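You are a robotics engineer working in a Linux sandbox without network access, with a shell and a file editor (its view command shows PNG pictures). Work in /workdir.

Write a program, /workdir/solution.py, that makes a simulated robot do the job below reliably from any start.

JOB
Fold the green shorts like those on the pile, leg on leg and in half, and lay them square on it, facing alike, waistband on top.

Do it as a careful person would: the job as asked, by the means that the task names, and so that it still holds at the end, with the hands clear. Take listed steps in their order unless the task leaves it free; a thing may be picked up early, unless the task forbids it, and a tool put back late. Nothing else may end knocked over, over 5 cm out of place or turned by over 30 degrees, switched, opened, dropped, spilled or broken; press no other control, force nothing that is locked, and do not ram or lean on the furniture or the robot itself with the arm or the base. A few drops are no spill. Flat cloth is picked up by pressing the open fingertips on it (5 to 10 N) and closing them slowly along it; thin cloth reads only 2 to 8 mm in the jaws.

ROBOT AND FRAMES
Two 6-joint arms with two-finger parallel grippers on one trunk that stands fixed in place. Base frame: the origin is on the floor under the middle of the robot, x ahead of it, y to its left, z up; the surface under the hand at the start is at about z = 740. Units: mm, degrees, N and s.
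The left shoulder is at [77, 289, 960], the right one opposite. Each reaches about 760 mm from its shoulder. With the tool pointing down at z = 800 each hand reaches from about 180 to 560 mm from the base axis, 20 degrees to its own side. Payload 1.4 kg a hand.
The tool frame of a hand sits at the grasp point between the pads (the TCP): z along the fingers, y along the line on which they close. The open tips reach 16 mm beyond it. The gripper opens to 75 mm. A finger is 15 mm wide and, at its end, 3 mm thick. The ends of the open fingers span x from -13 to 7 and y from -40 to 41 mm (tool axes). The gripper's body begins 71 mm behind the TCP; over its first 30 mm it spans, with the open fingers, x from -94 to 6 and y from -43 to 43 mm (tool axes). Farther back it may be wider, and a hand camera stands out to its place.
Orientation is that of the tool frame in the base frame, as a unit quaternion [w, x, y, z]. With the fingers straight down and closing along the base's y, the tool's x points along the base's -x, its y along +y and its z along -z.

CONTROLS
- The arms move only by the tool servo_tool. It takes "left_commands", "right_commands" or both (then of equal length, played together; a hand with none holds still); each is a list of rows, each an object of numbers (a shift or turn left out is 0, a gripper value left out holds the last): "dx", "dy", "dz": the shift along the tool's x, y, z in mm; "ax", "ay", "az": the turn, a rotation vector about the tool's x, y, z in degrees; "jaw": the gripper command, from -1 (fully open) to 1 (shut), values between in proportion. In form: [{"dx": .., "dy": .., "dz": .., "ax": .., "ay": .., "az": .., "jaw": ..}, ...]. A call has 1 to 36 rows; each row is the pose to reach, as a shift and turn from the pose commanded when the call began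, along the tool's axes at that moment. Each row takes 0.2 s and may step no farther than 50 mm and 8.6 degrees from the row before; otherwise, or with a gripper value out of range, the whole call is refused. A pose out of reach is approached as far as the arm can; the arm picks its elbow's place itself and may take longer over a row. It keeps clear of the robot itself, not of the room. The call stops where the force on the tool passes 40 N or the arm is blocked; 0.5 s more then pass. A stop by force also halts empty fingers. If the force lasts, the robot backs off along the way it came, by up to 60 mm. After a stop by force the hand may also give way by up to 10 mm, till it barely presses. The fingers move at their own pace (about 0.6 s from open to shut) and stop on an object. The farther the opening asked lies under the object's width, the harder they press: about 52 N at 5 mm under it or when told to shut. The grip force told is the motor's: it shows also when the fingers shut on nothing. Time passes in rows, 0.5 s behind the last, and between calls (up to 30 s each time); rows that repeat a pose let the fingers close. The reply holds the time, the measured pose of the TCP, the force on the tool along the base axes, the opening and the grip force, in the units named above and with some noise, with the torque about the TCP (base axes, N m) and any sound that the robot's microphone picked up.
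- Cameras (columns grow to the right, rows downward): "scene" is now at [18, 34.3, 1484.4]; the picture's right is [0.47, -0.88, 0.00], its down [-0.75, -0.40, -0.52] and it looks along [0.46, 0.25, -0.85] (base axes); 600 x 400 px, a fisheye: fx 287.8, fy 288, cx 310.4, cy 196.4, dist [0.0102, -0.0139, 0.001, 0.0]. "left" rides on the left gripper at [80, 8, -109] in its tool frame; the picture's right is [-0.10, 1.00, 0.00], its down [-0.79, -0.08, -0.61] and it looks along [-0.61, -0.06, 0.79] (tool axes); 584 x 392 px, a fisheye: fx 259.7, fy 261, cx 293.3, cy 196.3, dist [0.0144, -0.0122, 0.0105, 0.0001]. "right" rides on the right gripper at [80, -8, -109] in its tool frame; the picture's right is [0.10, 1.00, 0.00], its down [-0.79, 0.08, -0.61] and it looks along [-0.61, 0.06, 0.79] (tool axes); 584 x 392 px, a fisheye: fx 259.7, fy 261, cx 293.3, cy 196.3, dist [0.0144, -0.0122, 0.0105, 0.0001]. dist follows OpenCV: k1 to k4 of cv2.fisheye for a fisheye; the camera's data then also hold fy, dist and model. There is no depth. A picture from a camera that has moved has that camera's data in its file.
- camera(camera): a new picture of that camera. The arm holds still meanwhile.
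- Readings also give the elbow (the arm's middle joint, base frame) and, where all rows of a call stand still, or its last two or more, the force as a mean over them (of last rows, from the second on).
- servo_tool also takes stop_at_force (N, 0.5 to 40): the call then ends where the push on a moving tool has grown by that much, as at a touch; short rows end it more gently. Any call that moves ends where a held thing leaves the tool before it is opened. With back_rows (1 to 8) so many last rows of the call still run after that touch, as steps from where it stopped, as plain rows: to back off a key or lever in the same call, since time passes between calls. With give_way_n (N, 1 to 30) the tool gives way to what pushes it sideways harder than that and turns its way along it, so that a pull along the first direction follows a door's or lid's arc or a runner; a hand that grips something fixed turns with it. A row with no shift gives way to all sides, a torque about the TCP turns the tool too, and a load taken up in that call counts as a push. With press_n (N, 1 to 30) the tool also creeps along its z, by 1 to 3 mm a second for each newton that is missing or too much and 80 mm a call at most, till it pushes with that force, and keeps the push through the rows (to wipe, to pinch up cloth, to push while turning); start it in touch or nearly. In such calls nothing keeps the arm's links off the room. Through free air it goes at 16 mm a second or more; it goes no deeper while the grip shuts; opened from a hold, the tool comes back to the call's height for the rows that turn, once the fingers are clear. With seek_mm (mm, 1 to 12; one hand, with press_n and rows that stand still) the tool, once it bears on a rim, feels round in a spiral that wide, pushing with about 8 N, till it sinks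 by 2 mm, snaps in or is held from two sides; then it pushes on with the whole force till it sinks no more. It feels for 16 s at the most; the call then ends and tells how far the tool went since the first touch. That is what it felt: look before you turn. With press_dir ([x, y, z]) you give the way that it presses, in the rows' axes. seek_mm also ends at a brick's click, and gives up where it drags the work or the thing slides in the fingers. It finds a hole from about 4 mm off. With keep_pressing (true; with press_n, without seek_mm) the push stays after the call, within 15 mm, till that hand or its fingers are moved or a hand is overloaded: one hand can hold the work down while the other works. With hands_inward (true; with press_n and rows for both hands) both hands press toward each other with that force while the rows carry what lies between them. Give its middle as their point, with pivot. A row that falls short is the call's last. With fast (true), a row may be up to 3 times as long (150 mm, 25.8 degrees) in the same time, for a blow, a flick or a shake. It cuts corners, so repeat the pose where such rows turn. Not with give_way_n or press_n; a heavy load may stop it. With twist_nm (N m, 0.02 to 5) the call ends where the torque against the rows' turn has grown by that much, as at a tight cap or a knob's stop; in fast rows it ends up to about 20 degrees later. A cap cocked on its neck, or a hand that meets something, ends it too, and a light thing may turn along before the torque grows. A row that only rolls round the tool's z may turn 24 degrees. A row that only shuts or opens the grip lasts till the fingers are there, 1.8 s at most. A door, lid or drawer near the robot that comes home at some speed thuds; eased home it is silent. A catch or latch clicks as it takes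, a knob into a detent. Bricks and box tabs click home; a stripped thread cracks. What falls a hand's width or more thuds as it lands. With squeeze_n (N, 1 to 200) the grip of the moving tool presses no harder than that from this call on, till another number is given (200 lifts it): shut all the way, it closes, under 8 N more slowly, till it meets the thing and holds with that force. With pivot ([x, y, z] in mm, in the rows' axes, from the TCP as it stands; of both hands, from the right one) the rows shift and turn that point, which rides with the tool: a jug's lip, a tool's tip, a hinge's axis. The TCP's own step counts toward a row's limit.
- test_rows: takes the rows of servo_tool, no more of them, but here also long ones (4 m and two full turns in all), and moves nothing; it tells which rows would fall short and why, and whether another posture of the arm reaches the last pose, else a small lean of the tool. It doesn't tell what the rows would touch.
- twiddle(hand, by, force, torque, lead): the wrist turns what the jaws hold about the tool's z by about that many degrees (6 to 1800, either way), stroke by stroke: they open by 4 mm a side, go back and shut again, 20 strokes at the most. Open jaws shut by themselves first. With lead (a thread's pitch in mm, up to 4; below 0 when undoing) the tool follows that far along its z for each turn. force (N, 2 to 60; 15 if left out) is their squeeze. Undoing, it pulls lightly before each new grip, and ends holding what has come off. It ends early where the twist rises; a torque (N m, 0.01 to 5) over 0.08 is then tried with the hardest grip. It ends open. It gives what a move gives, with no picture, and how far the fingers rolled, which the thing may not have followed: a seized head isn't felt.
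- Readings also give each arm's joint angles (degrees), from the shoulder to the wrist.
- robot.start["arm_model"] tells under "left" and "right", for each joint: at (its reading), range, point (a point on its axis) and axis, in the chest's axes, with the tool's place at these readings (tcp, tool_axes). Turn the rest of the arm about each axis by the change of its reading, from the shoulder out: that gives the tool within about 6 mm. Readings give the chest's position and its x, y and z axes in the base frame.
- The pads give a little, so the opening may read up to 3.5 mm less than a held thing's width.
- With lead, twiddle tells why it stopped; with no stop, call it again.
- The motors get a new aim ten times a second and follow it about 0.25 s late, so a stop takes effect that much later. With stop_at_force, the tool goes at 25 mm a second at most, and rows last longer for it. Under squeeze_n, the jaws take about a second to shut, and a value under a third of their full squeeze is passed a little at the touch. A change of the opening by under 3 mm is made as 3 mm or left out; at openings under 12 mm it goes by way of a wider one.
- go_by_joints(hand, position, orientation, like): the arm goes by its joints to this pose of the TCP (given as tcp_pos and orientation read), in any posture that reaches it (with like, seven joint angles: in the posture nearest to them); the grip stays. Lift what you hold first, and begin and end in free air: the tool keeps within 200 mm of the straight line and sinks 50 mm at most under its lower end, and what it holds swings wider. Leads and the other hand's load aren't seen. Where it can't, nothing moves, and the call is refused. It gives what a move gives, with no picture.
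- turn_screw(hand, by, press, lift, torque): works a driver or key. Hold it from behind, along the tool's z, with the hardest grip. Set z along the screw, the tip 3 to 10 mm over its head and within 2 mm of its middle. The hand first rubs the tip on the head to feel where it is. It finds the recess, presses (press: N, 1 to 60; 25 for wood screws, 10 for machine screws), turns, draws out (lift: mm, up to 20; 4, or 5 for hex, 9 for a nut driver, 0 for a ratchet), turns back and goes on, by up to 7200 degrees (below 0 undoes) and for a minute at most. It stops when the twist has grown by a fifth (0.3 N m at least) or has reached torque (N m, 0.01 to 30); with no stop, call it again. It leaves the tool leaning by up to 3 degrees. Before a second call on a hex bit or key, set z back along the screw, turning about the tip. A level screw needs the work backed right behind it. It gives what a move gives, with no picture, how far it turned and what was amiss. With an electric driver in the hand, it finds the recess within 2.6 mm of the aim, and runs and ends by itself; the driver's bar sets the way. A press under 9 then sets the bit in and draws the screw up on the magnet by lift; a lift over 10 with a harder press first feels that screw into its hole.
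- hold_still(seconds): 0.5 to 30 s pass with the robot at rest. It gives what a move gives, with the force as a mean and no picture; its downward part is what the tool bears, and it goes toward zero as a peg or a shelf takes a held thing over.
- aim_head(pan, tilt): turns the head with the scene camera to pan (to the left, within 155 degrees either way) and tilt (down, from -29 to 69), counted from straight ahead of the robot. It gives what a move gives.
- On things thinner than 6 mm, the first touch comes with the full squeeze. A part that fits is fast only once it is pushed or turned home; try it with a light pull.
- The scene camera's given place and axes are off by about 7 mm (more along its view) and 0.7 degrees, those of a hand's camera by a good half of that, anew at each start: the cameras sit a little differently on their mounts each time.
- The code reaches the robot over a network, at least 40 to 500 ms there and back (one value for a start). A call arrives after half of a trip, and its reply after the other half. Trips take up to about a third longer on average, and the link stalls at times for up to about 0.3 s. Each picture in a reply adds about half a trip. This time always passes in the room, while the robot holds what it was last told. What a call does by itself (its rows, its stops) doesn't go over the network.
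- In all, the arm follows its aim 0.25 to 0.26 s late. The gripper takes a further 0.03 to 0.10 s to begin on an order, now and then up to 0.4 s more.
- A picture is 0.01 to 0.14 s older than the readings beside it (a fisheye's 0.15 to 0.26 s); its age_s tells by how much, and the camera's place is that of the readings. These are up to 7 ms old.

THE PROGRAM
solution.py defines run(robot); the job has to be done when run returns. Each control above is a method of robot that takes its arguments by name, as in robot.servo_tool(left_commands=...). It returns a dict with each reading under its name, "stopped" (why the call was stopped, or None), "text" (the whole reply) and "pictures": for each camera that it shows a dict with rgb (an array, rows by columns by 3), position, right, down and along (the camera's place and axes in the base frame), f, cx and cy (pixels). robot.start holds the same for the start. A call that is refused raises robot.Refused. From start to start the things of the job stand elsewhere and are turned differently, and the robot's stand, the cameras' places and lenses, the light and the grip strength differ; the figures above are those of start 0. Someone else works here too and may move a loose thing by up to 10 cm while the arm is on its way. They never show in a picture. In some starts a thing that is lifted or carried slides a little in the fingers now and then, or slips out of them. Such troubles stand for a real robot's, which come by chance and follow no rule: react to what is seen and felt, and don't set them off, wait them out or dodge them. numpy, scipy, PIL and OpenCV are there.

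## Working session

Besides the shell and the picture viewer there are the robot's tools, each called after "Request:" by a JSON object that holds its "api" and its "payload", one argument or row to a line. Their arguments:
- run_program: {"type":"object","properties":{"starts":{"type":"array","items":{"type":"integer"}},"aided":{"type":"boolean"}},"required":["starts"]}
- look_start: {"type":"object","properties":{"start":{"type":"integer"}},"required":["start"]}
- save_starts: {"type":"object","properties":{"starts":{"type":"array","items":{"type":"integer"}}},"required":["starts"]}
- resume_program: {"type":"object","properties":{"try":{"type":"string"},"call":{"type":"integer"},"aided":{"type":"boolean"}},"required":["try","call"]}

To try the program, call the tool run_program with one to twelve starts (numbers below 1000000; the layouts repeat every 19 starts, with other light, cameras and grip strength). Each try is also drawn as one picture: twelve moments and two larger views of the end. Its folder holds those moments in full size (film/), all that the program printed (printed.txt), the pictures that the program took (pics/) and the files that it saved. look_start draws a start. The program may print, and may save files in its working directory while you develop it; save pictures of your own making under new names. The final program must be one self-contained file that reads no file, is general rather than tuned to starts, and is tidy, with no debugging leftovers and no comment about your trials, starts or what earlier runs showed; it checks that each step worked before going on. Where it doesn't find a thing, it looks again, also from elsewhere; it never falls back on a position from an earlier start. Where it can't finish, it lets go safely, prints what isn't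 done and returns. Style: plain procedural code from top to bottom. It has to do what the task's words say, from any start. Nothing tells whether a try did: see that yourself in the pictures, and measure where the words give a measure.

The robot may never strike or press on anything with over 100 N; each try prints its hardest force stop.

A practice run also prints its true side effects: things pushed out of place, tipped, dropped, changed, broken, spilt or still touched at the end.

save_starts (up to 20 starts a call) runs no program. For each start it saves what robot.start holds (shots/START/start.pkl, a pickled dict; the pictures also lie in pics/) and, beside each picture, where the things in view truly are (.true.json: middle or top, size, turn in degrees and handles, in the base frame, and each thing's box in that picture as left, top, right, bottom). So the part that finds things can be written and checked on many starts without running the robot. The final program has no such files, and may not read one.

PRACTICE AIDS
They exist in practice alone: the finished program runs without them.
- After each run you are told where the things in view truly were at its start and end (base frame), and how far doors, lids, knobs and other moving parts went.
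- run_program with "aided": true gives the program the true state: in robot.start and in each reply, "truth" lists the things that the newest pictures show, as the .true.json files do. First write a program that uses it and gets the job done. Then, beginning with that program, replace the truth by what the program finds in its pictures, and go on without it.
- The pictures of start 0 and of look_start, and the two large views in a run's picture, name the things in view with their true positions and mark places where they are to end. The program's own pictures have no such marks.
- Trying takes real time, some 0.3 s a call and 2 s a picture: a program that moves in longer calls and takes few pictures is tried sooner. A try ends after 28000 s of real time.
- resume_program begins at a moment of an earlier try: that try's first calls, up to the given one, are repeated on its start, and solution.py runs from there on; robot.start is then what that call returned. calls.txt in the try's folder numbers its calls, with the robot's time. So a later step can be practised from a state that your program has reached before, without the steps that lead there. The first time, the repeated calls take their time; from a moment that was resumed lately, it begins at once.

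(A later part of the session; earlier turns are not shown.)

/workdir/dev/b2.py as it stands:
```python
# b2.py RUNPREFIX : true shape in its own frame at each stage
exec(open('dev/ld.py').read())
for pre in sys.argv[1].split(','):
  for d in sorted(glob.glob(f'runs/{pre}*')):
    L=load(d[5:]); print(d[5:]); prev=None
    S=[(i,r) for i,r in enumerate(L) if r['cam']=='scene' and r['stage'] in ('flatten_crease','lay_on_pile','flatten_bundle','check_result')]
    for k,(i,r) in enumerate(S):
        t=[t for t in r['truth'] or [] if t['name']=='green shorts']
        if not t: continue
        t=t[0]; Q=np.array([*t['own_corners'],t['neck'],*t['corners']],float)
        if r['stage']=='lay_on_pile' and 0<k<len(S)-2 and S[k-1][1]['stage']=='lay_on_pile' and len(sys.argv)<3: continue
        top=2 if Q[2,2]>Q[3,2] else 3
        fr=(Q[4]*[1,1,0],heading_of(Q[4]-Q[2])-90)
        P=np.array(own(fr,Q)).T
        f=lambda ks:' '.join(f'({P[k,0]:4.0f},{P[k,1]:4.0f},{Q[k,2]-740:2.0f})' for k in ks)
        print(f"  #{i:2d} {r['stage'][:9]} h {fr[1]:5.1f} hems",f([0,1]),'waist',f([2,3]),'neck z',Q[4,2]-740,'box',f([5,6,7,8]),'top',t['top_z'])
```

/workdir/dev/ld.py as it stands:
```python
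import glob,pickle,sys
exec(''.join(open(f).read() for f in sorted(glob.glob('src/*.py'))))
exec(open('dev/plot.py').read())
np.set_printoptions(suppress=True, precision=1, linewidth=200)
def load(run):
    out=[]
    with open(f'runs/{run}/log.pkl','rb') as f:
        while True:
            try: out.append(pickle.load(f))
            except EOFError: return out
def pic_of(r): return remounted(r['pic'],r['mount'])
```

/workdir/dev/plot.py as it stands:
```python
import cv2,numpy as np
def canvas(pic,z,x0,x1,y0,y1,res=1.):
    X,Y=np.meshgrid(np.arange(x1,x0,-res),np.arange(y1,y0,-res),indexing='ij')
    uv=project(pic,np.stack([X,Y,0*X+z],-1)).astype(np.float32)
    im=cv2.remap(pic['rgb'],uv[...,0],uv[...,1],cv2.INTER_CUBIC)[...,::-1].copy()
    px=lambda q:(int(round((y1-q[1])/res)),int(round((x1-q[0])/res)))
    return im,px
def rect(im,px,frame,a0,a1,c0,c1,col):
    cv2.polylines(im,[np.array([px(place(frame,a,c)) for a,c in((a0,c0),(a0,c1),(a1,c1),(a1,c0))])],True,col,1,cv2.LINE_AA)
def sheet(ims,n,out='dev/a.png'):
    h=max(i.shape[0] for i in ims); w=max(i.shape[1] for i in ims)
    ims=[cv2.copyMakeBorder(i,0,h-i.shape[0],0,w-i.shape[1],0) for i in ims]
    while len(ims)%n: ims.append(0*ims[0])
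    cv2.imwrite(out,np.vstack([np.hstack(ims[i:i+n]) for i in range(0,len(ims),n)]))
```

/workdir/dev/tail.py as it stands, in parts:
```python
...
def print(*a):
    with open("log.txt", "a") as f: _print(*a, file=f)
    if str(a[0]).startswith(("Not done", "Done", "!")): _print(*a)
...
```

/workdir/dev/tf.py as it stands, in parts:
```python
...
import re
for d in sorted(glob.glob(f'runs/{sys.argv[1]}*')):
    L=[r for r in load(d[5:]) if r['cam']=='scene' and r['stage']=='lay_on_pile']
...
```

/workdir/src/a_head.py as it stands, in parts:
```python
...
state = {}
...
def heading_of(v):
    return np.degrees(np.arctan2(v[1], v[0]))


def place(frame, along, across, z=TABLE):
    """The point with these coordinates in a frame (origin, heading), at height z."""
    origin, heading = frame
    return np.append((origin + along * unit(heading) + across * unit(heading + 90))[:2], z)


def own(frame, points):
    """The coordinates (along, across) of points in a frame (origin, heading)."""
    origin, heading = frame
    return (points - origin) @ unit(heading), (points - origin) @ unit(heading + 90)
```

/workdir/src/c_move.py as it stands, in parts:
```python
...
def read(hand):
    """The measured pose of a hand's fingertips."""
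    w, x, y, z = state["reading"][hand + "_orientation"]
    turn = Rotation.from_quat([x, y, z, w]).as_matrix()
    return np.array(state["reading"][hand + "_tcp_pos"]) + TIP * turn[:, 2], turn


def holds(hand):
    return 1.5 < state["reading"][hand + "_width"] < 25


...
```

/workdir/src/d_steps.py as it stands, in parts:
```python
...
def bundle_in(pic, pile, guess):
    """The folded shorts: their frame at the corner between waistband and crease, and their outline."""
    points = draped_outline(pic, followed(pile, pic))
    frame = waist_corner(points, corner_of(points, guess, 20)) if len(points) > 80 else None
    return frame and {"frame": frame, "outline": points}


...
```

View /workdir/dev/a.png

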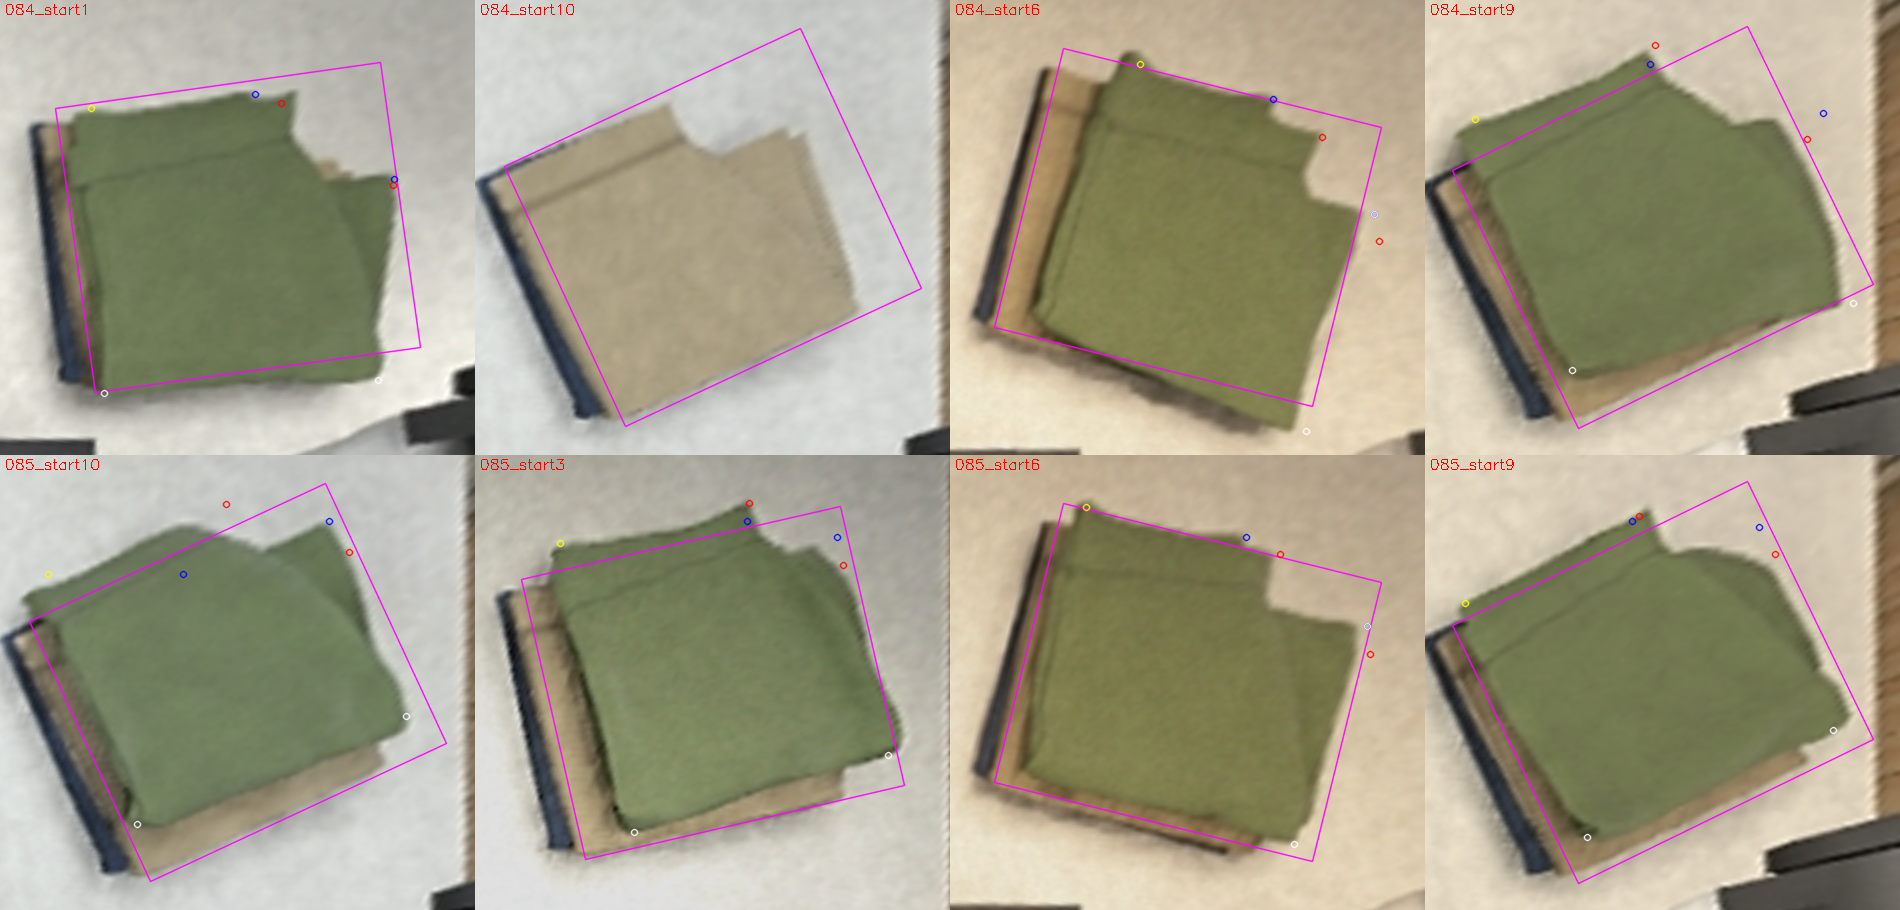

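```bash
cd /workdir; cat > dev/d4.py <<'E'
exec(open('dev/ld.py').read())
for d in ('084_start1','084_start6','084_start9','085_start10','085_start3','085_start6','085_start9'):
    L=[r for r in load(d) if r['cam']=='scene']
    for r in (L[0],L[-1]):
        for t in r['truth']:
            if t['name']=='green shorts' and (r is L[-1] or d=='085_start9') or d=='085_start9' and r is L[0]: print(d,{k:v for k,v in t.items() if k not in ('box',)})
E
python3 dev/d4.py | cut -c1-600; ls runs/085_start9; cat runs/085_start9/printed.txt | tail -5
```

```text
084_start1 {'name': 'green shorts', 'centre': [354.0, -610.0, 781.0], 'corners': [[224.0, -490.0, 785.0], [237.0, -755.0, 785.0], [432.0, -771.0, 788.0], [499.0, -467.0, 780.0]], 'top_z': 805.0, 'own_corners': [[432.0, -771.0, 788.0], [426.0, -770.0, 772.0], [505.0, -661.0, 805.0], [514.0, -636.0, 776.0]], 'lies_open': 0.31, 'neck': [500.0, -477.0, 784.0]}
084_start6 {'name': 'green shorts', 'centre': [375.0, -595.0, 780.0], 'corners': [[198.0, -701.0, 770.0], [408.0, -767.0, 771.0], [561.0, -525.0, 781.0], [312.0, -434.0, 788.0]], 'top_z': 798.0, 'own_corners': [[408.0, -767.0, 771.0], [382.0, -771.0, 741.0], [482.0, -716.0, 786.0], [519.0, -669.0, 777.0]], 'lies_open': 0.33, 'neck': [553.0, -540.0, 791.0]}
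084_start9 {'name': 'green shorts', 'centre': [411.0, -729.0, 780.0], 'corners': [[267.0, -640.0, 785.0], [332.0, -912.0, 779.0], [516.0, -883.0, 746.0], [510.0, -546.0, 762.0]], 'top_z': 799.0, 'own_corners': [[516.0, -883.0, 746.0], [490.0, -868.0, 749.0], [581.0, -721.0, 779.0], [563.0, -716.0, 750.0]], 'lies_open': 0.33, 'neck': [510.0, -546.0, 762.0]}
085_start10 {'name': 'green shorts', 'centre': [439.0, -651.0, 780.0], 'corners': [[286.0, -572.0, 789.0], [390.0, -832.0, 783.0], [579.0, -758.0, 784.0], [528.0, -485.0, 744.0]], 'top_z': 803.0, 'own_corners': [[579.0, -758.0, 784.0], [549.0, -777.0, 768.0], [596.0, -658.0, 754.0], [528.0, -616.0, 774.0]], 'lies_open': 0.31, 'neck': [528.0, -485.0, 744.0]}
085_start3 {'name': 'green shorts', 'centre': [432.0, -617.0, 780.0], 'corners': [[275.0, -536.0, 776.0], [349.0, -782.0, 790.0], [561.0, -733.0, 766.0], [555.0, -464.0, 770.0]], 'top_z': 805.0, 'own_corners': [[561.0, -733.0, 766.0], [533.0, -738.0, 753.0], [594.0, -647.0, 785.0], [576.0, -645.0, 749.0]], 'lies_open': 0.31, 'neck': [555.0, -464.0, 770.0]}
085_start6 {'name': 'green shorts', 'centre': [397.0, -578.0, 781.0], 'corners': [[238.0, -689.0, 784.0], [449.0, -760.0, 776.0], [567.0, -481.0, 784.0], [310.0, -427.0, 781.0]], 'top_z': 798.0, 'own_corners': [[449.0, -760.0, 776.0], [422.0, -763.0, 765.0], [519.0, -676.0, 778.0], [536.0, -643.0, 772.0]], 'lies_open': 0.32, 'neck': [565.0, -488.0, 791.0]}
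085_start9 {'name': 'green shorts', 'centre': [459.0, -46.0, 743.0], 'corners': [[188.0, -335.0, 746.0], [678.0, -269.0, 747.0], [720.0, 122.0, 751.0], [257.0, 295.0, 746.0]], 'top_z': 759.0, 'own_corners': [[257.0, 295.0, 746.0], [188.0, -335.0, 746.0], [678.0, -269.0, 747.0], [720.0, 122.0, 751.0]], 'lies_open': 1.0, 'neck': [700.0, -72.0, 742.0]}
085_start9 {'name': 'folded beige shorts', 'centre': [405.0, -728.0, 764.0], 'size': [317.0, 278.0, 16.0], 'yaw': -64.0, 'tilt': 0, 'foot_top_z': [756.0, 772.0]}
085_start9 {'name': 'folded blue shorts', 'centre': [387.0, -715.0, 748.0], 'size': [317.0, 278.0, 16.0], 'yaw': -67.0, 'tilt': 0, 'foot_top_z': [737.0, 758.0]}
085_start9 {'name': 'green shorts', 'centre': [410.0, -717.0, 781.0], 'corners': [[255.0, -655.0, 792.0], [359.0, -893.0, 793.0], [555.0, -821.0, 742.0], [482.0, -537.0, 779.0]], 'top_z': 806.0, 'own_corners': [[555.0, -821.0, 742.0], [529.0, -837.0, 762.0], [566.0, -705.0, 797.0], [561.0, -698.0, 766.0]], 'lies_open': 0.31, 'neck': [482.0, -537.0, 779.0]}
calls.txt
film
film.png
log.pkl
log.txt
marks.pkl
pics
printed.txt
solution.py
Done: the shorts lie folded on the pile.
```

```bash
cd /workdir; cat > dev/d5.py <<'E'
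exec(open('dev/ld.py').read())
ims=[]
for d in sorted(glob.glob(f'runs/{sys.argv[1]}*')):
    L=[r for r in load(d[5:]) if r['cam']=='right']
    im=cv2.resize(L[-1]['pic']['rgb'][...,::-1].copy(),None,fx=1.6,fy=1.6,interpolation=cv2.INTER_CUBIC); cv2.putText(im,d[5:],(4,14),0,0.5,(0,0,255),1); ims.append(im)
sheet(ims,2)
E
python3 dev/d5.py 085
```

```text
(no output)
```

View /workdir/dev/a.png

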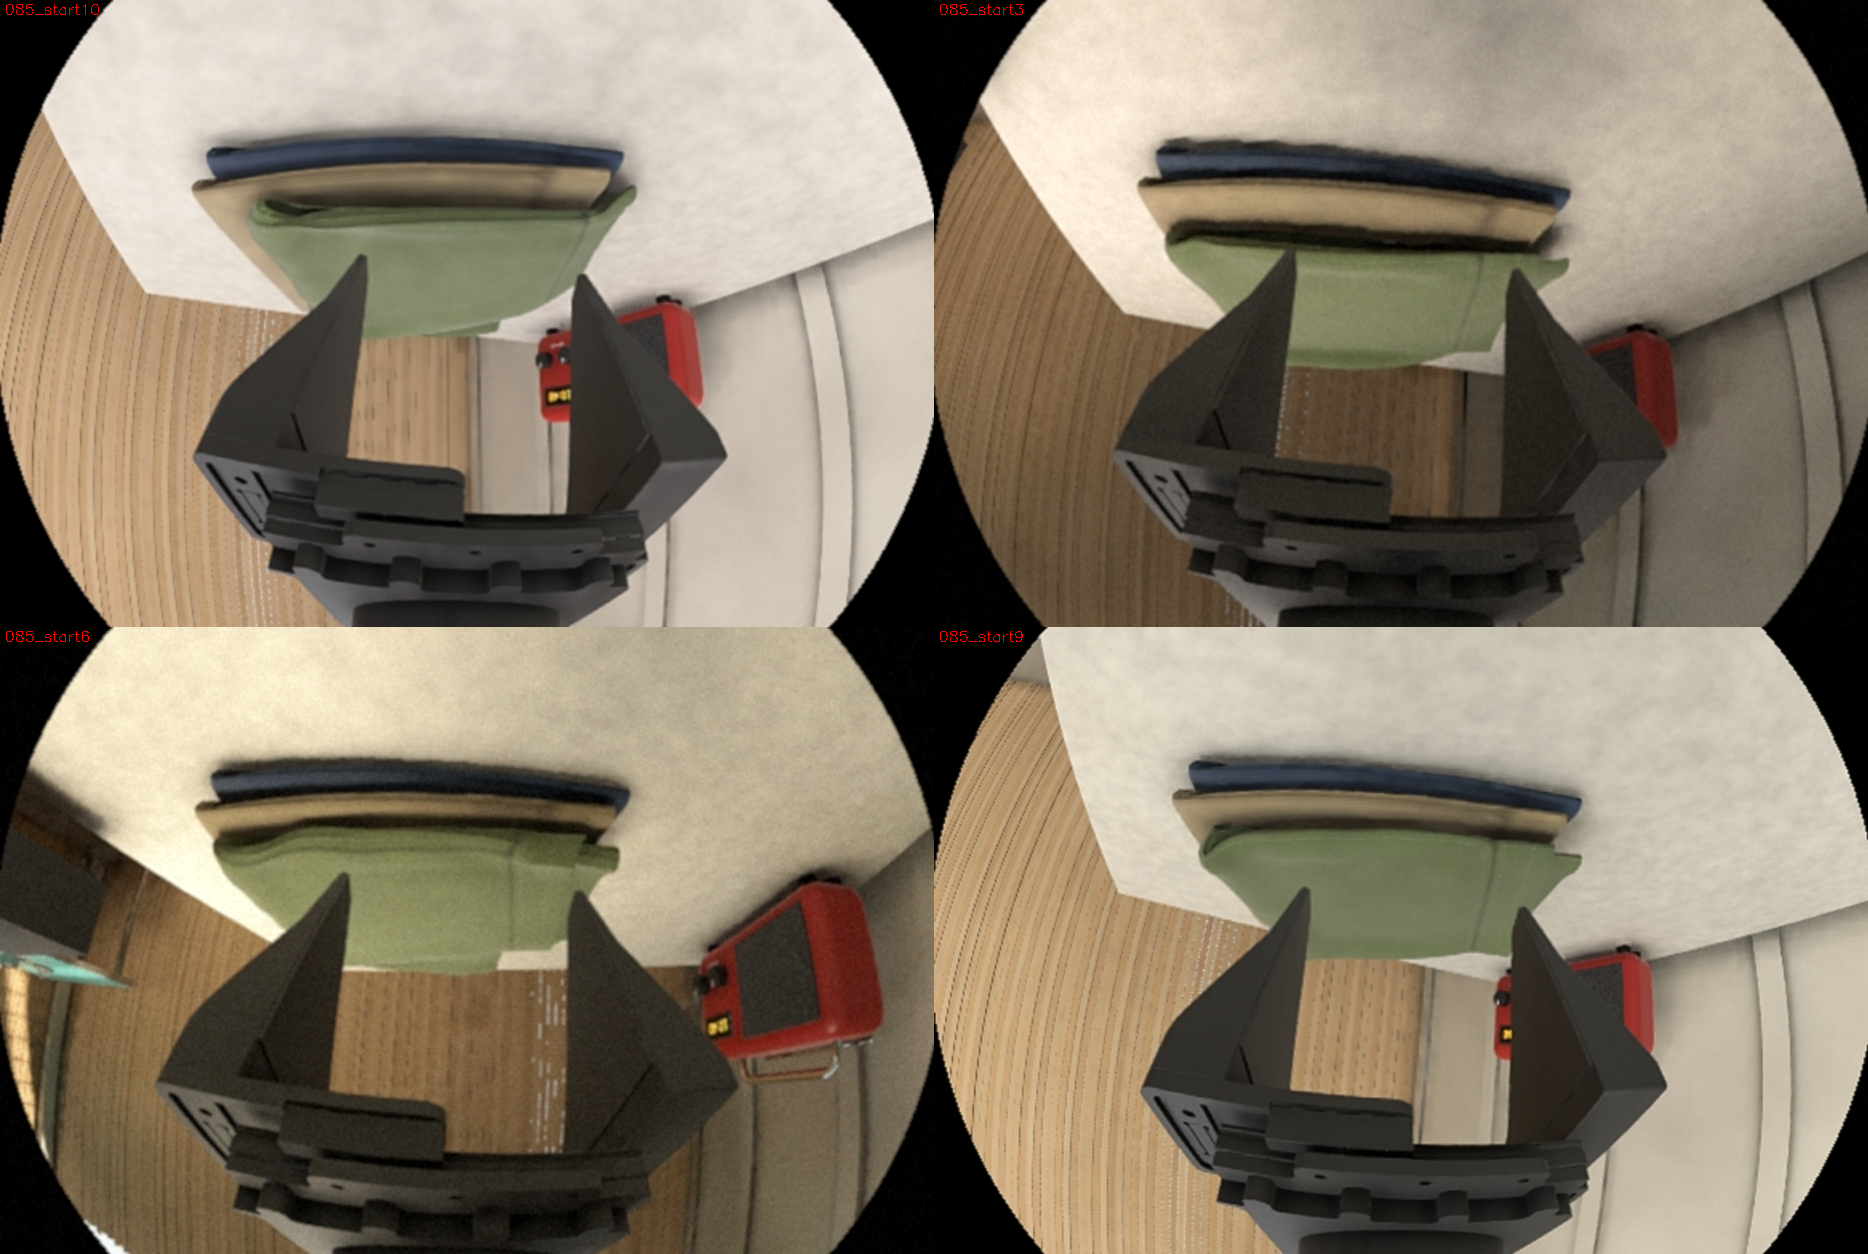

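```bash
cd /workdir; python3 dev/b2.py 085,084_start1 1 | grep -v flatten_c | cut -c1-140
```

```text
085_start10
  #20 lay_on_pi h  15.8 hems ( -63,-291,12) (-113,-310, 1) waist (   0,-187,24) ( -43,-132, 1) neck z 6.0 box (-251,   2,34) (-238,-283,18) 
  #21 lay_on_pi h  47.2 hems ( -63,-291,10) (-123,-313, 2) waist (  -0,-188,16) ( -50,-131, 1) neck z 5.0 box (-243,  11,32) (-215,-264,80) 
  #22 lay_on_pi h  38.9 hems ( -62,-290,10) (-121,-312, 2) waist (  -0,-188,16) ( -50,-130, 1) neck z 6.0 box (-242,  12,33) (-216,-265,79) 
  #23 lay_on_pi h  23.4 hems ( -68,-289,10) (-116,-304, 1) waist (  -0,-189,19) ( -52,-129, 1) neck z 6.0 box (-246,  11,31) (-223,-259,88) 
  #24 lay_on_pi h  13.7 hems ( -50,-275,22) ( -86,-290,21) waist (  -0,-190,14) ( -50,-125, 1) neck z 7.0 box (-251,   1,29) (-224,-260,96) 
  #25 lay_on_pi h  13.0 hems ( -41,-273,41) ( -74,-287,33) waist (  -0,-191,11) ( -56,-128, 4) neck z 6.0 box (-246,  -4,31) (-218,-267,97) 
  #26 lay_on_pi h  17.5 hems ( -40,-273,45) ( -72,-282,32) waist (  -0,-190,14) ( -46,-126,15) neck z 5.0 box (-244,   1,35) (-230,-257,93) 
  #27 lay_on_pi h  16.8 hems ( -45,-268,49) ( -77,-277,33) waist (  -0,-187,26) ( -42,-121,28) neck z 6.0 box (-247,  11,53) (-237,-251,85) 
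  #28 lay_on_pi h  20.7 hems ( -46,-268,49) ( -78,-276,31) waist (   0,-187,26) ( -40,-120,34) neck z 11.0 box (-247,   8,59) (-239,-250,77)
  #29 lay_on_pi h  19.8 hems ( -44,-273,45) ( -77,-283,28) waist (  -0,-189,32) ( -44,-122,34) neck z 30.0 box (-255,  -4,70) (-228,-267,77)
  #30 flatten_b h  20.3 hems ( -45,-274,44) ( -80,-282,28) waist (  -0,-188,30) ( -44,-123,34) neck z 29.0 box (-254,  -2,70) (-265,-264,61)
  #31 check_res h  21.5 hems ( -52,-273,44) ( -87,-279,28) waist (  -0,-186,14) ( -48,-122,34) neck z 4.0 box (-257,   8,49) (-255,-272,43) 
085_start3
  #22 lay_on_pi h  12.3 hems ( -57,-282,14) (-103,-300, 2) waist (  -0,-178,38) (  -4,-184, 6) neck z 5.0 box (-268,  -5,32) (-243,-289,20) 
  #23 lay_on_pi h  64.2 hems ( -67,-281,12) (-115,-298, 2) waist (  -0,-177,35) (  -8,-185, 5) neck z 5.0 box (-263,   7,30) (-218,-268,70) 
  #24 lay_on_pi h  55.3 hems ( -63,-280,12) (-105,-298, 3) waist (  -0,-178,34) (  -8,-185, 5) neck z 5.0 box (-266,   6,30) (-213,-264,88) 
  #25 lay_on_pi h  22.5 hems ( -62,-277,12) ( -98,-292, 1) waist (  -0,-178,34) (  -9,-184, 5) neck z 5.0 box (-270,   4,27) (-223,-271,66) 
  #26 lay_on_pi h   8.7 hems ( -55,-267,11) ( -86,-276, 2) waist (  -0,-179,31) ( -12,-184, 4) neck z 5.0 box (-271,  -1,25) (-224,-259,106)
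  #27 lay_on_pi h   5.5 hems ( -48,-259,26) ( -73,-266,23) waist (  -0,-179,29) ( -16,-183, 5) neck z 5.0 box (-267,  -2,25) (-240,-240,130)
  #28 lay_on_pi h   6.3 hems ( -47,-258,41) ( -69,-263,30) waist (   0,-181,31) ( -18,-183, 5) neck z 4.0 box (-260,  10,30) (-246,-243,107)
  #29 lay_on_pi h   5.9 hems ( -49,-260,43) ( -72,-263,31) waist (  -0,-184,34) ( -21,-183, 6) neck z 4.0 box (-256,  16,55) (-234,-257,82) 
  #30 lay_on_pi h   7.8 hems ( -52,-259,43) ( -74,-261,30) waist (  -0,-185,45) ( -15,-182,17) neck z 6.0 box (-268,   4,40) (-237,-258,71) 
  #31 lay_on_pi h   8.9 hems ( -48,-262,37) ( -72,-263,24) waist (  -0,-187,44) ( -15,-181,14) neck z 20.0 box (-274,  -6,38) (-233,-266,69)
  #32 lay_on_pi h   8.9 hems ( -48,-262,38) ( -73,-263,24) waist (  -0,-187,45) ( -15,-181,14) neck z 21.0 box (-274,  -6,39) (-234,-267,65)
  #33 lay_on_pi h   9.2 hems ( -49,-262,35) ( -73,-263,23) waist (  -0,-187,43) ( -16,-181,13) neck z 24.0 box (-275,  -7,40) (-233,-267,67)
  #34 lay_on_pi h  11.7 hems ( -50,-263,23) ( -79,-263,12) waist (  -0,-188,41) ( -17,-180,10) neck z 31.0 box (-277, -10,40) (-232,-267,79)
  #35 flatten_b h  12.0 hems ( -51,-263,25) ( -79,-262,12) waist (   0,-188,40) ( -19,-180, 9) neck z 30.0 box (-278,  -9,36) (-266,-269,54)
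  #36 check_res h  12.0 hems ( -50,-264,26) ( -79,-263,13) waist (   0,-187,45) ( -17,-181, 9) neck z 30.0 box (-289, -12,36) (-268,-268,50)
085_start6
  #20 lay_on_pi h  19.0 hems ( -60,-300,12) (-112,-319, 2) waist (   0,-190,25) (   3,-163, 3) neck z 21.0 box (-261,  -8,23) (-247,-288,26)
  #21 lay_on_pi h  81.3 hems ( -63,-300,11) (-113,-321, 2) waist (  -0,-191,19) (   4,-161, 3) neck z 21.0 box (-258,  -2,25) (-193,-289,60)
  #22 lay_on_pi h  54.8 hems ( -63,-300,11) (-107,-322, 3) waist (   0,-191,19) (   4,-161, 3) neck z 21.0 box (-261,  -3,23) (-201,-275,84)
  #23 lay_on_pi h  33.7 hems ( -64,-300,11) (-110,-321, 3) waist (  -0,-191,19) (   3,-162, 3) neck z 21.0 box (-259,  -1,23) (-201,-274,89)
  #24 lay_on_pi h  10.3 hems ( -62,-293,11) ( -96,-308, 2) waist (   0,-190,20) (   6,-157, 3) neck z 27.0 box (-262,  -5,17) (-225,-271,80)
  #25 lay_on_pi h  -8.4 hems ( -60,-292,10) ( -92,-308, 5) waist (   0,-191,19) (   7,-156, 3) neck z 28.0 box (-219,-272,97) ( -60,-292,10)
  #26 lay_on_pi h -19.0 hems ( -42,-285,26) ( -68,-298,23) waist (  -0,-190,11) (   4,-154, 1) neck z 25.0 box (-222,-273,104) ( -42,-285,26
  #27 lay_on_pi h -20.0 hems ( -39,-290,36) ( -65,-304,28) waist (  -0,-193,12) (   2,-156, 1) neck z 19.0 box (-223,-277,99) ( -39,-290,36)
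  #28 lay_on_pi h -23.9 hems ( -44,-290,42) ( -68,-300,33) waist (   0,-193,21) (  -1,-157, 3) neck z 19.0 box (-232,-278,77) ( -44,-290,42)
  #29 lay_on_pi h -18.6 hems ( -48,-290,41) ( -72,-300,33) waist (   0,-191,29) (   1,-154,11) neck z 47.0 box (-233,-278,80) ( -48,-290,41)
  #30 lay_on_pi h -14.3 hems ( -52,-288,36) ( -76,-296,28) waist (  -0,-191,36) (   7,-153,25) neck z 59.0 box (-239,-275,69) ( -52,-288,36)
  #31 lay_on_pi h -13.6 hems ( -53,-288,35) ( -77,-297,25) waist (   0,-191,37) (   7,-153,27) neck z 60.0 box (-239,-275,68) ( -53,-288,35)
  #32 flatten_b h -13.4 hems ( -53,-288,35) ( -79,-296,24) waist (  -0,-190,36) (   7,-152,26) neck z 59.0 box (-271,-267,55) ( -53,-288,35)
  #33 check_res h -13.7 hems ( -48,-292,36) ( -74,-301,25) waist (  -0,-194,38) (   9,-157,32) neck z 51.0 box (-270,-273,44) ( -48,-292,36)
085_start9
  #22 lay_on_pi h  19.6 hems ( -50,-301, 6) (-107,-309, 1) waist (   0,-185,35) (   3,-176, 6) neck z 15.0 box (-246,  -3,30) (-251,-277,26)
  #23 lay_on_pi h  45.4 hems ( -56,-299, 5) (-118,-307, 1) waist (   0,-185,33) (   2,-176, 6) neck z 14.0 box (-239,   6,29) (-218,-264,69)
  #24 lay_on_pi h  45.4 hems ( -57,-299, 4) (-118,-306, 1) waist (   0,-185,32) (   1,-175, 6) neck z 15.0 box (-239,   7,29) (-232,-254,84)
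  #25 lay_on_pi h  34.9 hems ( -59,-299, 5) (-114,-303, 1) waist (  -0,-185,33) (   1,-175, 6) neck z 15.0 box (-242,   6,26) (-236,-255,80)
  #26 lay_on_pi h  28.2 hems ( -56,-291, 4) (-100,-289, 2) waist (  -0,-186,31) (  -2,-176, 5) neck z 16.0 box (-243,   7,31) (-240,-257,93)
  #27 lay_on_pi h  26.2 hems ( -58,-288, 2) ( -83,-287,25) waist (   0,-186,28) (  -6,-174, 4) neck z 14.0 box (-245,   1,29) (-236,-262,98)
  #28 lay_on_pi h  27.7 hems ( -62,-287, 6) ( -84,-283,27) waist (   0,-185,29) (  -9,-174, 4) neck z 10.0 box (-244,   6,28) (-238,-257,96)
  #29 lay_on_pi h  28.8 hems ( -61,-285, 7) ( -87,-284,26) waist (  -0,-187,31) (  -9,-175, 4) neck z 10.0 box (-243,  10,47) (-245,-257,84)
  #30 lay_on_pi h  29.3 hems ( -63,-284, 6) ( -89,-284,25) waist (   0,-190,33) ( -11,-175, 5) neck z 11.0 box (-244,   9,52) (-251,-255,70)
  #31 lay_on_pi h  25.8 hems ( -62,-285, 5) ( -91,-287,25) waist (  -0,-189,53) (  -2,-176,24) neck z 44.0 box (-254,  -2,55) (-248,-258,82)
  #32 flatten_b h  25.9 hems ( -60,-284, 2) ( -91,-287,22) waist (  -0,-190,53) (  -1,-176,23) neck z 43.0 box (-254,  -3,54) (-269,-265,54)
  #33 check_res h  26.6 hems ( -62,-287, 2) ( -92,-289,22) waist (   0,-188,57) (  -1,-179,26) neck z 39.0 box (-256,  -4,52) (-269,-263,53)
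084_start1
  #21 lay_on_pi h  14.8 hems ( -79,-295,11) ( -90,-301, 1) waist (  -0,-184,33) (   0,-163, 3) neck z 14.0 box (-267,  -3,41) (-235,-277,30)
  #22 lay_on_pi h  66.4 hems ( -87,-295,11) (-103,-300, 1) waist (   0,-184,31) (   0,-163, 3) neck z 14.0 box (-258,   7,39) (-219,-263,75)
  #23 lay_on_pi h  55.2 hems ( -84,-295,11) ( -99,-300, 1) waist (  -0,-184,31) (   1,-163, 3) neck z 14.0 box (-266,   5,31) (-213,-264,82)
  #24 lay_on_pi h  24.5 hems ( -86,-295,10) (-101,-301, 1) waist (  -0,-183,32) (   1,-163, 3) neck z 14.0 box (-271,   1,27) (-229,-266,73)
  #25 lay_on_pi h  14.8 hems ( -96,-291, 5) (-110,-295, 2) waist (  -0,-184,31) (   0,-163, 3) neck z 14.0 box (-273,  -0,23) (-237,-263,82)
  #26 lay_on_pi h  14.4 hems ( -86,-287,28) ( -96,-288,22) waist (   0,-185,26) (  -6,-161, 1) neck z 13.0 box (-273,  -6,21) (-232,-264,93)
  #27 lay_on_pi h  15.2 hems ( -79,-284,36) ( -89,-285,26) waist (  -0,-183,27) (  -9,-160, 1) neck z 12.0 box (-272,  -3,23) (-234,-269,72)
  #28 lay_on_pi h  16.3 hems ( -84,-286,42) ( -92,-285,29) waist (   0,-185,29) (  -9,-161, 1) neck z 12.0 box (-269,   5,38) (-242,-270,62)
  #29 lay_on_pi h  15.8 hems ( -87,-285,43) ( -94,-283,30) waist (   0,-187,37) (  -8,-158, 4) neck z 13.0 box (-270,  10,55) (-247,-268,55)
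  #30 lay_on_pi h   6.7 hems ( -83,-290,48) ( -89,-289,33) waist (  -0,-188,56) (   4,-160,33) neck z 47.0 box (-275,  -2,54) (-245,-277,53)
  #31 lay_on_pi h   4.0 hems ( -83,-290,48) ( -88,-289,33) waist (  -0,-187,57) (   5,-159,34) neck z 47.0 box (-275,  -2,54) (-245,-277,50)
  #32 lay_on_pi h   2.7 hems ( -84,-290,48) ( -90,-288,32) waist (  -0,-188,58) (   5,-158,34) neck z 47.0 box (-275,  -2,53) (-273,-265,52)
  #33 flatten_b h   1.6 hems ( -76,-292,48) ( -82,-291,32) waist (  -0,-184,65) (  10,-159,36) neck z 44.0 box (-276,  -5,45) (-270,-271,45)
084_start10
```

```bash
cd /workdir; cat > dev/d6.py <<'E'
# end game in the pile frame: truth and what is seen
exec(open('dev/ld.py').read())
for f in sorted(sum([glob.glob(f'runs/{p}*/log.pkl') for p in sys.argv[1].split(',')],[])):
    d=f[5:-8]; A=load(d); L=[r for r in A if r['cam']=='scene' and r['stage'] in ('lay_on_pile','flatten_bundle','check_result')]
    if not L: continue
    T={t['name']:t for q in A for t in q['truth'] or []}
    b=max([t for k,t in T.items() if k.startswith('folded')],key=lambda t:t['centre'][2]); fr=(np.array(b['centre'],float),b['yaw']+90)
    pile=dict(frame=(place(fr,2,5),fr[1]),length=270,width=300)
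    print(d,round(fr[1]))
    g=lambda p:'(%4.0f,%4.0f)'%own(fr,p)
    for r in L[-int(sys.argv[2]):]:
        t=[t for t in r['truth'] or [] if t['name']=='green shorts'][0]; Q=np.array([*t['own_corners'],t['neck'],*t['corners']],float)
        tw=heading_of(Q[4]-Q[2])-90
        B=bundle_in(pic_of(r),pile,tw+3)
        if not B: continue
        state['reading']=r['reading']; tip=read('right')[0]; a,c=own(fr,Q); sa,sc=own(fr,B['outline'])
        print('  ',r['stage'][:5],'tip',g(tip) if holds('right') else ' '*11,'neck',g(Q[4]),f'z{Q[4,2]-740:3.0f} seen',g(B['frame'][0]),f"h {tw-fr[1]:5.1f} seen {B['frame'][1]-fr[1]:5.1f} mid",g(np.array(t['centre'],float)),f'true a {a.min():4.0f}..{a.max():3.0f} c {c.min():4.0f}..{c.max():3.0f} seen a {sa.min():4.0f}..{sa.max():3.0f} c {sc.min():4.0f}..{sc.max():3.0f}')
E
python3 dev/d6.py 085,084_start1,084_start6,084_start9 7
```

```text
084_start1 8
   lay_o tip ( -22, -19) neck ( 189, 247) z 12 seen ( 174, 265) h   7.2 seen   9.4 mid (  57, 107) true a  -81..212 c  -49..255 seen a  -81..215 c  -74..261
   lay_o tip ( -43, -47) neck ( 171, 225) z 12 seen ( 157, 236) h   8.3 seen   8.3 mid (  41,  82) true a  -96..198 c  -77..232 seen a  -98..200 c  -93..235
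   lay_o tip ( -67, -74) neck ( 155, 195) z 13 seen ( 149, 208) h   7.8 seen   7.1 mid (  22,  56) true a -114..180 c -104..199 seen a -112..184 c -113..205
   lay_o tip (-119,-100) neck ( 141, 143) z 47 seen ( 132, 169) h  -1.3 seen   3.3 mid ( -12,  20) true a -134..142 c -146..151 seen a -135..144 c -142..166
   lay_o tip (-132,-100) neck ( 140, 131) z 47 seen ( 131, 158) h  -4.0 seen   0.2 mid ( -20,  16) true a -135..140 c -153..148 seen a -137..139 c -152..159
   lay_o tip             neck ( 135, 123) z 47 seen ( 127, 152) h  -5.3 seen  -0.6 mid ( -28,  12) true a -161..136 c -158..147 seen a -155..134 c -164..155
   flatt tip             neck ( 134, 125) z 44 seen ( 124, 155) h  -6.4 seen   0.1 mid ( -29,  13) true a -165..134 c -157..150 seen a -160..130 c -167..157
084_start6 -14
   lay_o tip ( -29, -41) neck ( 208, 209) z 20 seen ( 194, 232) h  -0.7 seen   3.5 mid (  65,  92) true a  -43..214 c  -85..226 seen a  -66..214 c  -80..232
   lay_o tip ( -50, -64) neck ( 194, 184) z 18 seen ( 171, 201) h  -1.6 seen  -1.5 mid (  50,  70) true a  -57..196 c -109..201 seen a  -78..199 c -106..205
   lay_o tip ( -64, -85) neck ( 184, 168) z 22 seen ( 147, 190) h  -1.2 seen   2.0 mid (  38,  53) true a  -73..186 c -122..184 seen a  -88..192 c -117..192
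   lay_o tip ( -94,-115) neck ( 167, 126) z 49 seen ( 178, 146) h  -2.8 seen  -5.9 mid (  15,  18) true a  -92..170 c -162..152 seen a -109..205 c -156..160
   lay_o tip (-128,-135) neck ( 150,  88) z 54 seen ( 155, 115) h  -6.7 seen  -5.6 mid (  -9,  -8) true a -127..153 c -190..131 seen a -133..184 c -188..134
   lay_o tip             neck ( 146,  81) z 55 seen ( 148, 106) h  -7.3 seen  -6.2 mid ( -15, -14) true a -155..149 c -183..127 seen a -148..177 c -170..128
   flatt tip             neck ( 142,  83) z 51 seen ( 139, 116) h  -8.0 seen  -3.3 mid ( -17, -14) true a -163..146 c -183..127 seen a -159..162 c -170..130
084_start9 26
   lay_o tip ( -75, -34) neck ( 206, 204) z  3 seen ( 201, 209) h  -0.2 seen  -0.1 mid (  49,  76) true a  -61..206 c -117..209 seen a  -73..205 c  -99..214
   lay_o tip (-103, -57) neck ( 191, 166) z  5 seen ( 182, 177) h  -2.8 seen  -2.8 mid (  29,  46) true a  -91..191 c -149..187 seen a  -99..189 c -130..182
   lay_o tip (-119, -89) neck ( 177, 136) z 10 seen ( 169, 155) h  -1.9 seen  -0.8 mid (  15,  15) true a -105..177 c -179..153 seen a -114..174 c -171..161
   lay_o tip (-128, -96) neck ( 176, 126) z 16 seen ( 171, 143) h  -3.3 seen  -2.7 mid (  10,   6) true a -112..176 c -188..145 seen a -119..176 c -193..151
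   lay_o tip (-133,-104) neck ( 174, 117) z 26 seen ( 172, 132) h  -4.3 seen  -3.8 mid (   5,  -4) true a -116..174 c -192..135 seen a -122..175 c -211..141
   lay_o tip             neck ( 173, 117) z 26 seen ( 171, 131) h  -4.0 seen  -3.3 mid (   4,  -5) true a -149..173 c -188..133 seen a -141..175 c -152..140
   flatt tip             neck ( 174, 118) z 22 seen ( 173, 134) h  -3.9 seen  -4.7 mid (   5,  -4) true a -146..174 c -188..140 seen a -140..175 c -152..149
085_start10 25
   lay_o tip ( -10,  51) neck ( 248, 217) z  6 seen ( 242, 223) h -12.0 seen -10.8 mid (  86, 120) true a  -21..248 c  -48..264 seen a  -22..244 c  -63..257
   lay_o tip ( -37,   4) neck ( 212, 189) z  5 seen ( 205, 193) h  -7.5 seen  -5.7 mid (  60,  84) true a  -50..212 c  -81..222 seen a  -51..209 c  -98..214
   lay_o tip ( -60, -16) neck ( 199, 161) z  6 seen ( 187, 179) h  -8.2 seen  -3.8 mid (  44,  63) true a  -71..199 c -102..207 seen a  -69..195 c -104..196
   lay_o tip ( -69, -52) neck ( 179, 145) z 11 seen ( 166, 168) h  -4.3 seen   1.1 mid (  30,  36) true a  -78..179 c -124..171 seen a  -86..174 c -126..170
   lay_o tip ( -81, -80) neck ( 170, 121) z 30 seen ( 169, 132) h  -5.2 seen  -2.6 mid (  16,   8) true a  -84..170 c -153..141 seen a  -99..172 c -193..144
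   flatt tip             neck ( 169, 122) z 29 seen ( 169, 133) h  -4.7 seen  -2.2 mid (  16,   8) true a -116..169 c -153..141 seen a -113..172 c -148..145
   check tip             neck ( 173, 122) z  4 seen ( 164, 146) h  -3.5 seen   0.4 mid (  22,  10) true a  -99..173 c -151..146 seen a -108..169 c -144..154
085_start3 13
   lay_o tip ( -80, -63) neck ( 183, 133) z  6 seen ( 163, 160) h  -5.2 seen  -0.9 mid (  25,  33) true a  -84..183 c -120..162 seen a  -89..176 c -119..167
   lay_o tip ( -85, -93) neck ( 175, 121) z 20 seen ( 168, 132) h  -4.1 seen  -3.5 mid (  16,  11) true a  -99..175 c -137..135 seen a -103..176 c -149..143
   lay_o tip ( -85, -94) neck ( 174, 120) z 21 seen ( 169, 131) h  -4.1 seen  -4.1 mid (  16,  11) true a  -99..174 c -138..134 seen a -104..176 c -144..144
   lay_o tip ( -84, -99) neck ( 173, 118) z 24 seen ( 169, 128) h  -3.8 seen  -3.9 mid (  15,   7) true a -102..173 c -140..129 seen a -104..177 c -170..139
   lay_o tip ( -79,-114) neck ( 166, 113) z 31 seen ( 167, 119) h  -1.3 seen  -3.0 mid (  12,  -8) true a -111..166 c -149..113 seen a -111..172 c -219..129
   flatt tip             neck ( 166, 113) z 30 seen ( 166, 119) h  -1.0 seen  -2.9 mid (  12,  -8) true a -112..166 c -151..113 seen a -116..172 c -213..129
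   check tip             neck ( 165, 114) z 30 seen ( 166, 125) h  -1.0 seen  -2.0 mid (  11,  -8) true a -124..165 c -150..114 seen a -124..170 c -204..131
085_start6 -14
   lay_o tip ( -37, -12) neck ( 209, 204) z 19 seen ( 191, 208) h  -6.0 seen  -8.3 mid (  61,  87) true a  -46..209 c  -92..212 seen a  -60..209 c  -74..217
   lay_o tip ( -71, -26) neck ( 198, 173) z 19 seen ( 164, 191) h  -9.9 seen  -4.2 mid (  40,  71) true a  -79..198 c -111..209 seen a  -73..197 c  -96..204
   lay_o tip ( -79, -65) neck ( 175, 158) z 47 seen ( 171, 167) h  -4.6 seen  -4.8 mid (  23,  43) true a  -84..175 c -135..173 seen a  -91..203 c -120..175
   lay_o tip ( -89,-100) neck ( 151, 139) z 59 seen ( 153, 157) h  -0.3 seen   0.8 mid (   8,  14) true a -108..157 c -157..145 seen a -109..188 c -141..159
   lay_o tip ( -93,-110) neck ( 145, 132) z 60 seen ( 142, 155) h   0.4 seen   3.6 mid (   4,   6) true a -113..154 c -165..138 seen a -115..170 c -152..151
   flatt tip             neck ( 145, 132) z 59 seen ( 143, 154) h   0.6 seen   3.1 mid (   3,   7) true a -122..154 c -165..139 seen a -118..174 c -152..150
   check tip             neck ( 141, 136) z 51 seen ( 134, 156) h   0.3 seen   2.6 mid (   0,   8) true a -127..151 c -165..143 seen a -129..155 c -151..154
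085_start9 26
   lay_o tip ( -25,  32) neck ( 221, 252) z 14 seen ( 214, 263) h   0.2 seen   1.8 mid (  81, 125) true a  -24..221 c  -36..252 seen a  -41..222 c  -84..264
   lay_o tip ( -44,   4) neck ( 200, 226) z 10 seen ( 194, 236) h   1.7 seen   2.2 mid (  63,  98) true a  -44..206 c  -63..226 seen a  -63..207 c -107..237
   lay_o tip ( -63, -25) neck ( 184, 205) z 10 seen ( 179, 209) h   2.8 seen   2.3 mid (  50,  75) true a  -59..193 c  -83..205 seen a  -76..195 c -116..210
   lay_o tip ( -78, -44) neck ( 174, 188) z 11 seen ( 165, 193) h   3.3 seen   3.4 mid (  41,  58) true a  -70..185 c -101..188 seen a  -81..185 c -112..194
   lay_o tip (-112, -90) neck ( 155, 133) z 44 seen ( 153, 150) h  -0.2 seen   1.7 mid (  10,   6) true a  -99..155 c -153..133 seen a -109..159 c -213..150
   flatt tip             neck ( 155, 135) z 43 seen ( 153, 150) h  -0.1 seen   1.9 mid (  11,   6) true a -115..155 c -152..135 seen a -113..159 c -171..149
   check tip             neck ( 153, 138) z 39 seen ( 152, 156) h   0.6 seen   2.0 mid (   9,   8) true a -114..155 c -152..138 seen a -117..159 c -155..155
```

```bash
cd /workdir; cat > dev/d7.py <<'E'
exec(open('dev/ld.py').read())
D=pickle.load(open('dev/tow2.pkl','rb'))
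def cases(lim):
    out=[]
    for d,rows in D.items():
        H=[r for r in rows if r['held']]
        E=[r for r in H if own(r['fr'],r['Q'][4])[1]<150][:1] or H[-1:]
        end=E[0]; j=[k for k,r in enumerate(H) if r is end][0]
        togo=[np.linalg.norm((r['tip']-end['tip'])[:2]) for r in H]
        i=max(k for k in range(j) if togo[k]>lim)
        T=[r for r,t in zip(H[1:],togo[1:]) if t>190]
        dh=np.mean([r['F'][1]-r['tw'] for r in T]); dc=np.mean([own((r['Q'][4],r['tw']),r['F'][0]) for r in T],0)
        out.append((d,togo[i],H[i],[r['tip']*[1,1,0] for r in H[i:j+1]],(place((end['Q'][4],end['tw']),*dc,0),end['tw']+dh)))
    return out
def resid(v,C):
    R=[]
    for d,t,r,tips,goal in C:
        h=r['F'][1]
        for a,b in zip(tips,tips[1:]):
            for _ in range(6): h+=np.degrees(np.linalg.norm(b-a)/6*np.sin(np.radians(heading_of(b-a)-h-v[0]))/v[1])
        g=r['g']+v[2:4]; corner=place((tips[-1],h),*-g,0)
        m=place(goal,-135,-130,0)-place((corner,h),-135,-130,0); a,c=own((0*m,r['fr'][1]),m)
        R.append([a,c,3*(goal[1]-h)])
    return np.array(R)
for lim in (330,250,190,130,95,60):
    C=cases(lim)
    s=least_squares(lambda v:np.append(resid(v,C),(v[1]-200)/5),[-128,200,-10,-10],x_scale=[1,10,3,3])
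    R=resid(s.x,C); print(lim,round(np.mean([c[1] for c in C])),s.x,'rms a,c,3h',R.std(0))
    if lim in (190,95):
        for c,r in zip(C,R): print('     ',c[0],round(c[2]['fr'][1]),round(c[1]),r,c[2]['g'],round(c[2]['tip'][2]))
E
python3 dev/d7.py
```

```text
330 387 [-123.9  250.8  -23.7  -17.1] rms a,c,3h [ 7.6 11.6 11.7]
250 302 [-124.8  253.   -19.4  -14.2] rms a,c,3h [ 6.5 11.3 10.2]
190 225 [-124.   279.   -16.7  -12.8] rms a,c,3h [5.8 9.  6.2]
      051_start1 8 222 [-5.7  7.1  3.1] [-243.3 -237.6] 833
      052_start1 8 242 [0.4 3.3 3. ] [-245.6 -240.9] 833
      052_start13 -22 240 [10.3  4.3 -6.9] [-230.8 -223.6] 840
      052_start2 -2 230 [-8.  10.4  9. ] [-268.8 -249.9] 829
      084_start1 8 226 [-6.4 11.4  9.8] [-242.9 -237.8] 834
      084_start6 -14 193 [ 1.3 -6.4 -6.8] [-248.  -253.9] 835
      084_start9 26 206 [  5.6 -16.   -1.5] [-267.7 -242.5] 834
      085_start10 25 236 [-4.  -2.9 -4.5] [-220.9 -209.4] 832
      085_start3 13 272 [  6.3 -16.1 -10.3] [-225.2 -226. ] 821
      085_start6 -14 198 [-4.1  2.1  0.6] [-231.1 -230.7] 836
      085_start9 26 212 [4.5 3.3 3.1] [-246.4 -216.4] 838
130 159 [-125.8  273.4  -18.7   -9.1] rms a,c,3h [4.6 8.4 3. ]
95 114 [-127.8  261.9  -21.5   -6. ] rms a,c,3h [6.8 7.  5.6]
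      051_start1 8 126 [-5.6 -0.8 -2.3] [-242.4 -248.3] 819
      052_start1 8 120 [-2.1  1.9  1.1] [-244.7 -247.7] 820
      052_start13 -22 121 [-2.9  9.5  0.8] [-234.5 -230.5] 823
      052_start2 -2 103 [-3.4 13.   3.7] [-263.4 -249.3] 811
      084_start1 8 126 [-3.5  2.9  3.5] [-239.7 -248.4] 823
      084_start6 -14 99 [ 1.1 -0.7 -2.5] [-239.8 -258.2] 823
      084_start9 26 98 [ -3.9 -14.1  -8.7] [-277.5 -240.8] 815
      085_start10 25 119 [-5.2 -1.1 -0.9] [-215.5 -216.6] 834
      085_start3 13 125 [ 2.9 -6.8 -5. ] [-221.1 -226.8] 840
      085_start6 -14 102 [19.3 -4.  13.7] [-193.7 -250.8] 828
      085_start9 26 117 [ 3.5 -0.6 -3.3] [-246.4 -222.2] 830
60 76 [-128.5  261.5  -21.7   -3.8] rms a,c,3h [8.  5.4 4. ]
```

```bash
cd /workdir; cat > dev/d8.py <<'E'
exec(open('dev/ld.py').read())
D=pickle.load(open('dev/tow2.pkl','rb'))
M=[]
for j,(d,rows) in enumerate(D.items()):
    H=[r for r in rows if r['held']]
    dh=np.mean([r['F'][1]-r['tw'] for r in H[1:] if r['togo']>190])
    for r,q in zip(H[1:],H[2:]):
        dv=(q['tip']-r['tip'])*[1,1,0]
        if np.linalg.norm(dv)>10: M.append([(r['togo']+q['togo'])/2,np.linalg.norm(dv),heading_of(dv),r['tw']+dh,q['tw']+dh,j])
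M=np.array(M)
def pred(m,Dg,A):
    h=m[:,3].copy()
    for _ in range(8): h+=np.degrees(m[:,1]/8*np.sin(np.radians(m[:,2]-h-Dg))/A)
    return h-m[:,4]
for lo,hi in ((0,60),(60,130),(130,200),(200,280),(280,380),(380,2000),(0,2000)):
    m=M[(M[:,0]>=lo)&(M[:,0]<hi)]
    s=least_squares(lambda v:pred(m,*v),[-128,200],x_scale=[1,10])
    print(lo,hi,len(m),'step',m[:,1].mean().round(),s.x,'rms',s.fun.std().round(1),'mean steer',np.mean((m[:,2]-(m[:,3]+m[:,4])/2+128+180)%360-180).round())
E
python3 dev/d8.py; python3 - <<'E'
import glob,pickle
for f in sorted(glob.glob('/workdir/shots/*/pics/*scene*.true.json'))[:25]:
    import json
    T=json.load(open(f)); T=T if isinstance(T,list) else T.get('things',T)
    print(f.split('/')[3],[(t['centre'][:2],t['yaw']+90) for t in T if 'beige' in t['name']])
E
```

```text
0 60 27 step 33.0 [-122.9  247.7] rms 1.1 mean steer -5.0
60 130 22 step 36.0 [-131.3  238.9] rms 1.0 mean steer -6.0
130 200 13 step 62.0 [-126.3  197.5] rms 1.6 mean steer -7.0
200 280 11 step 80.0 [-133.2  169.2] rms 3.0 mean steer -32.0
280 380 11 step 104.0 [-123.7  199.9] rms 3.1 mean steer -45.0
380 2000 15 step 145.0 [-116.2  211.9] rms 3.4 mean steer -13.0
0 2000 99 step 67.0 [-121.5  206.9] rms 2.6 mean steer -14.0
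0 [([399.0, -588.0], 12.0)]
1 [([385.0, -619.0], 8.0)]
10 []
11 []
12 []
13 []
14 []
15 []
16 []
17 [([440.0, -484.0], -3.0)]
18 []
2 []
3 []
4 [([368.0, -527.0], 5.0)]
5 []
6 [([395.0, -586.0], -14.0)]
7 []
8 []
9 []
```

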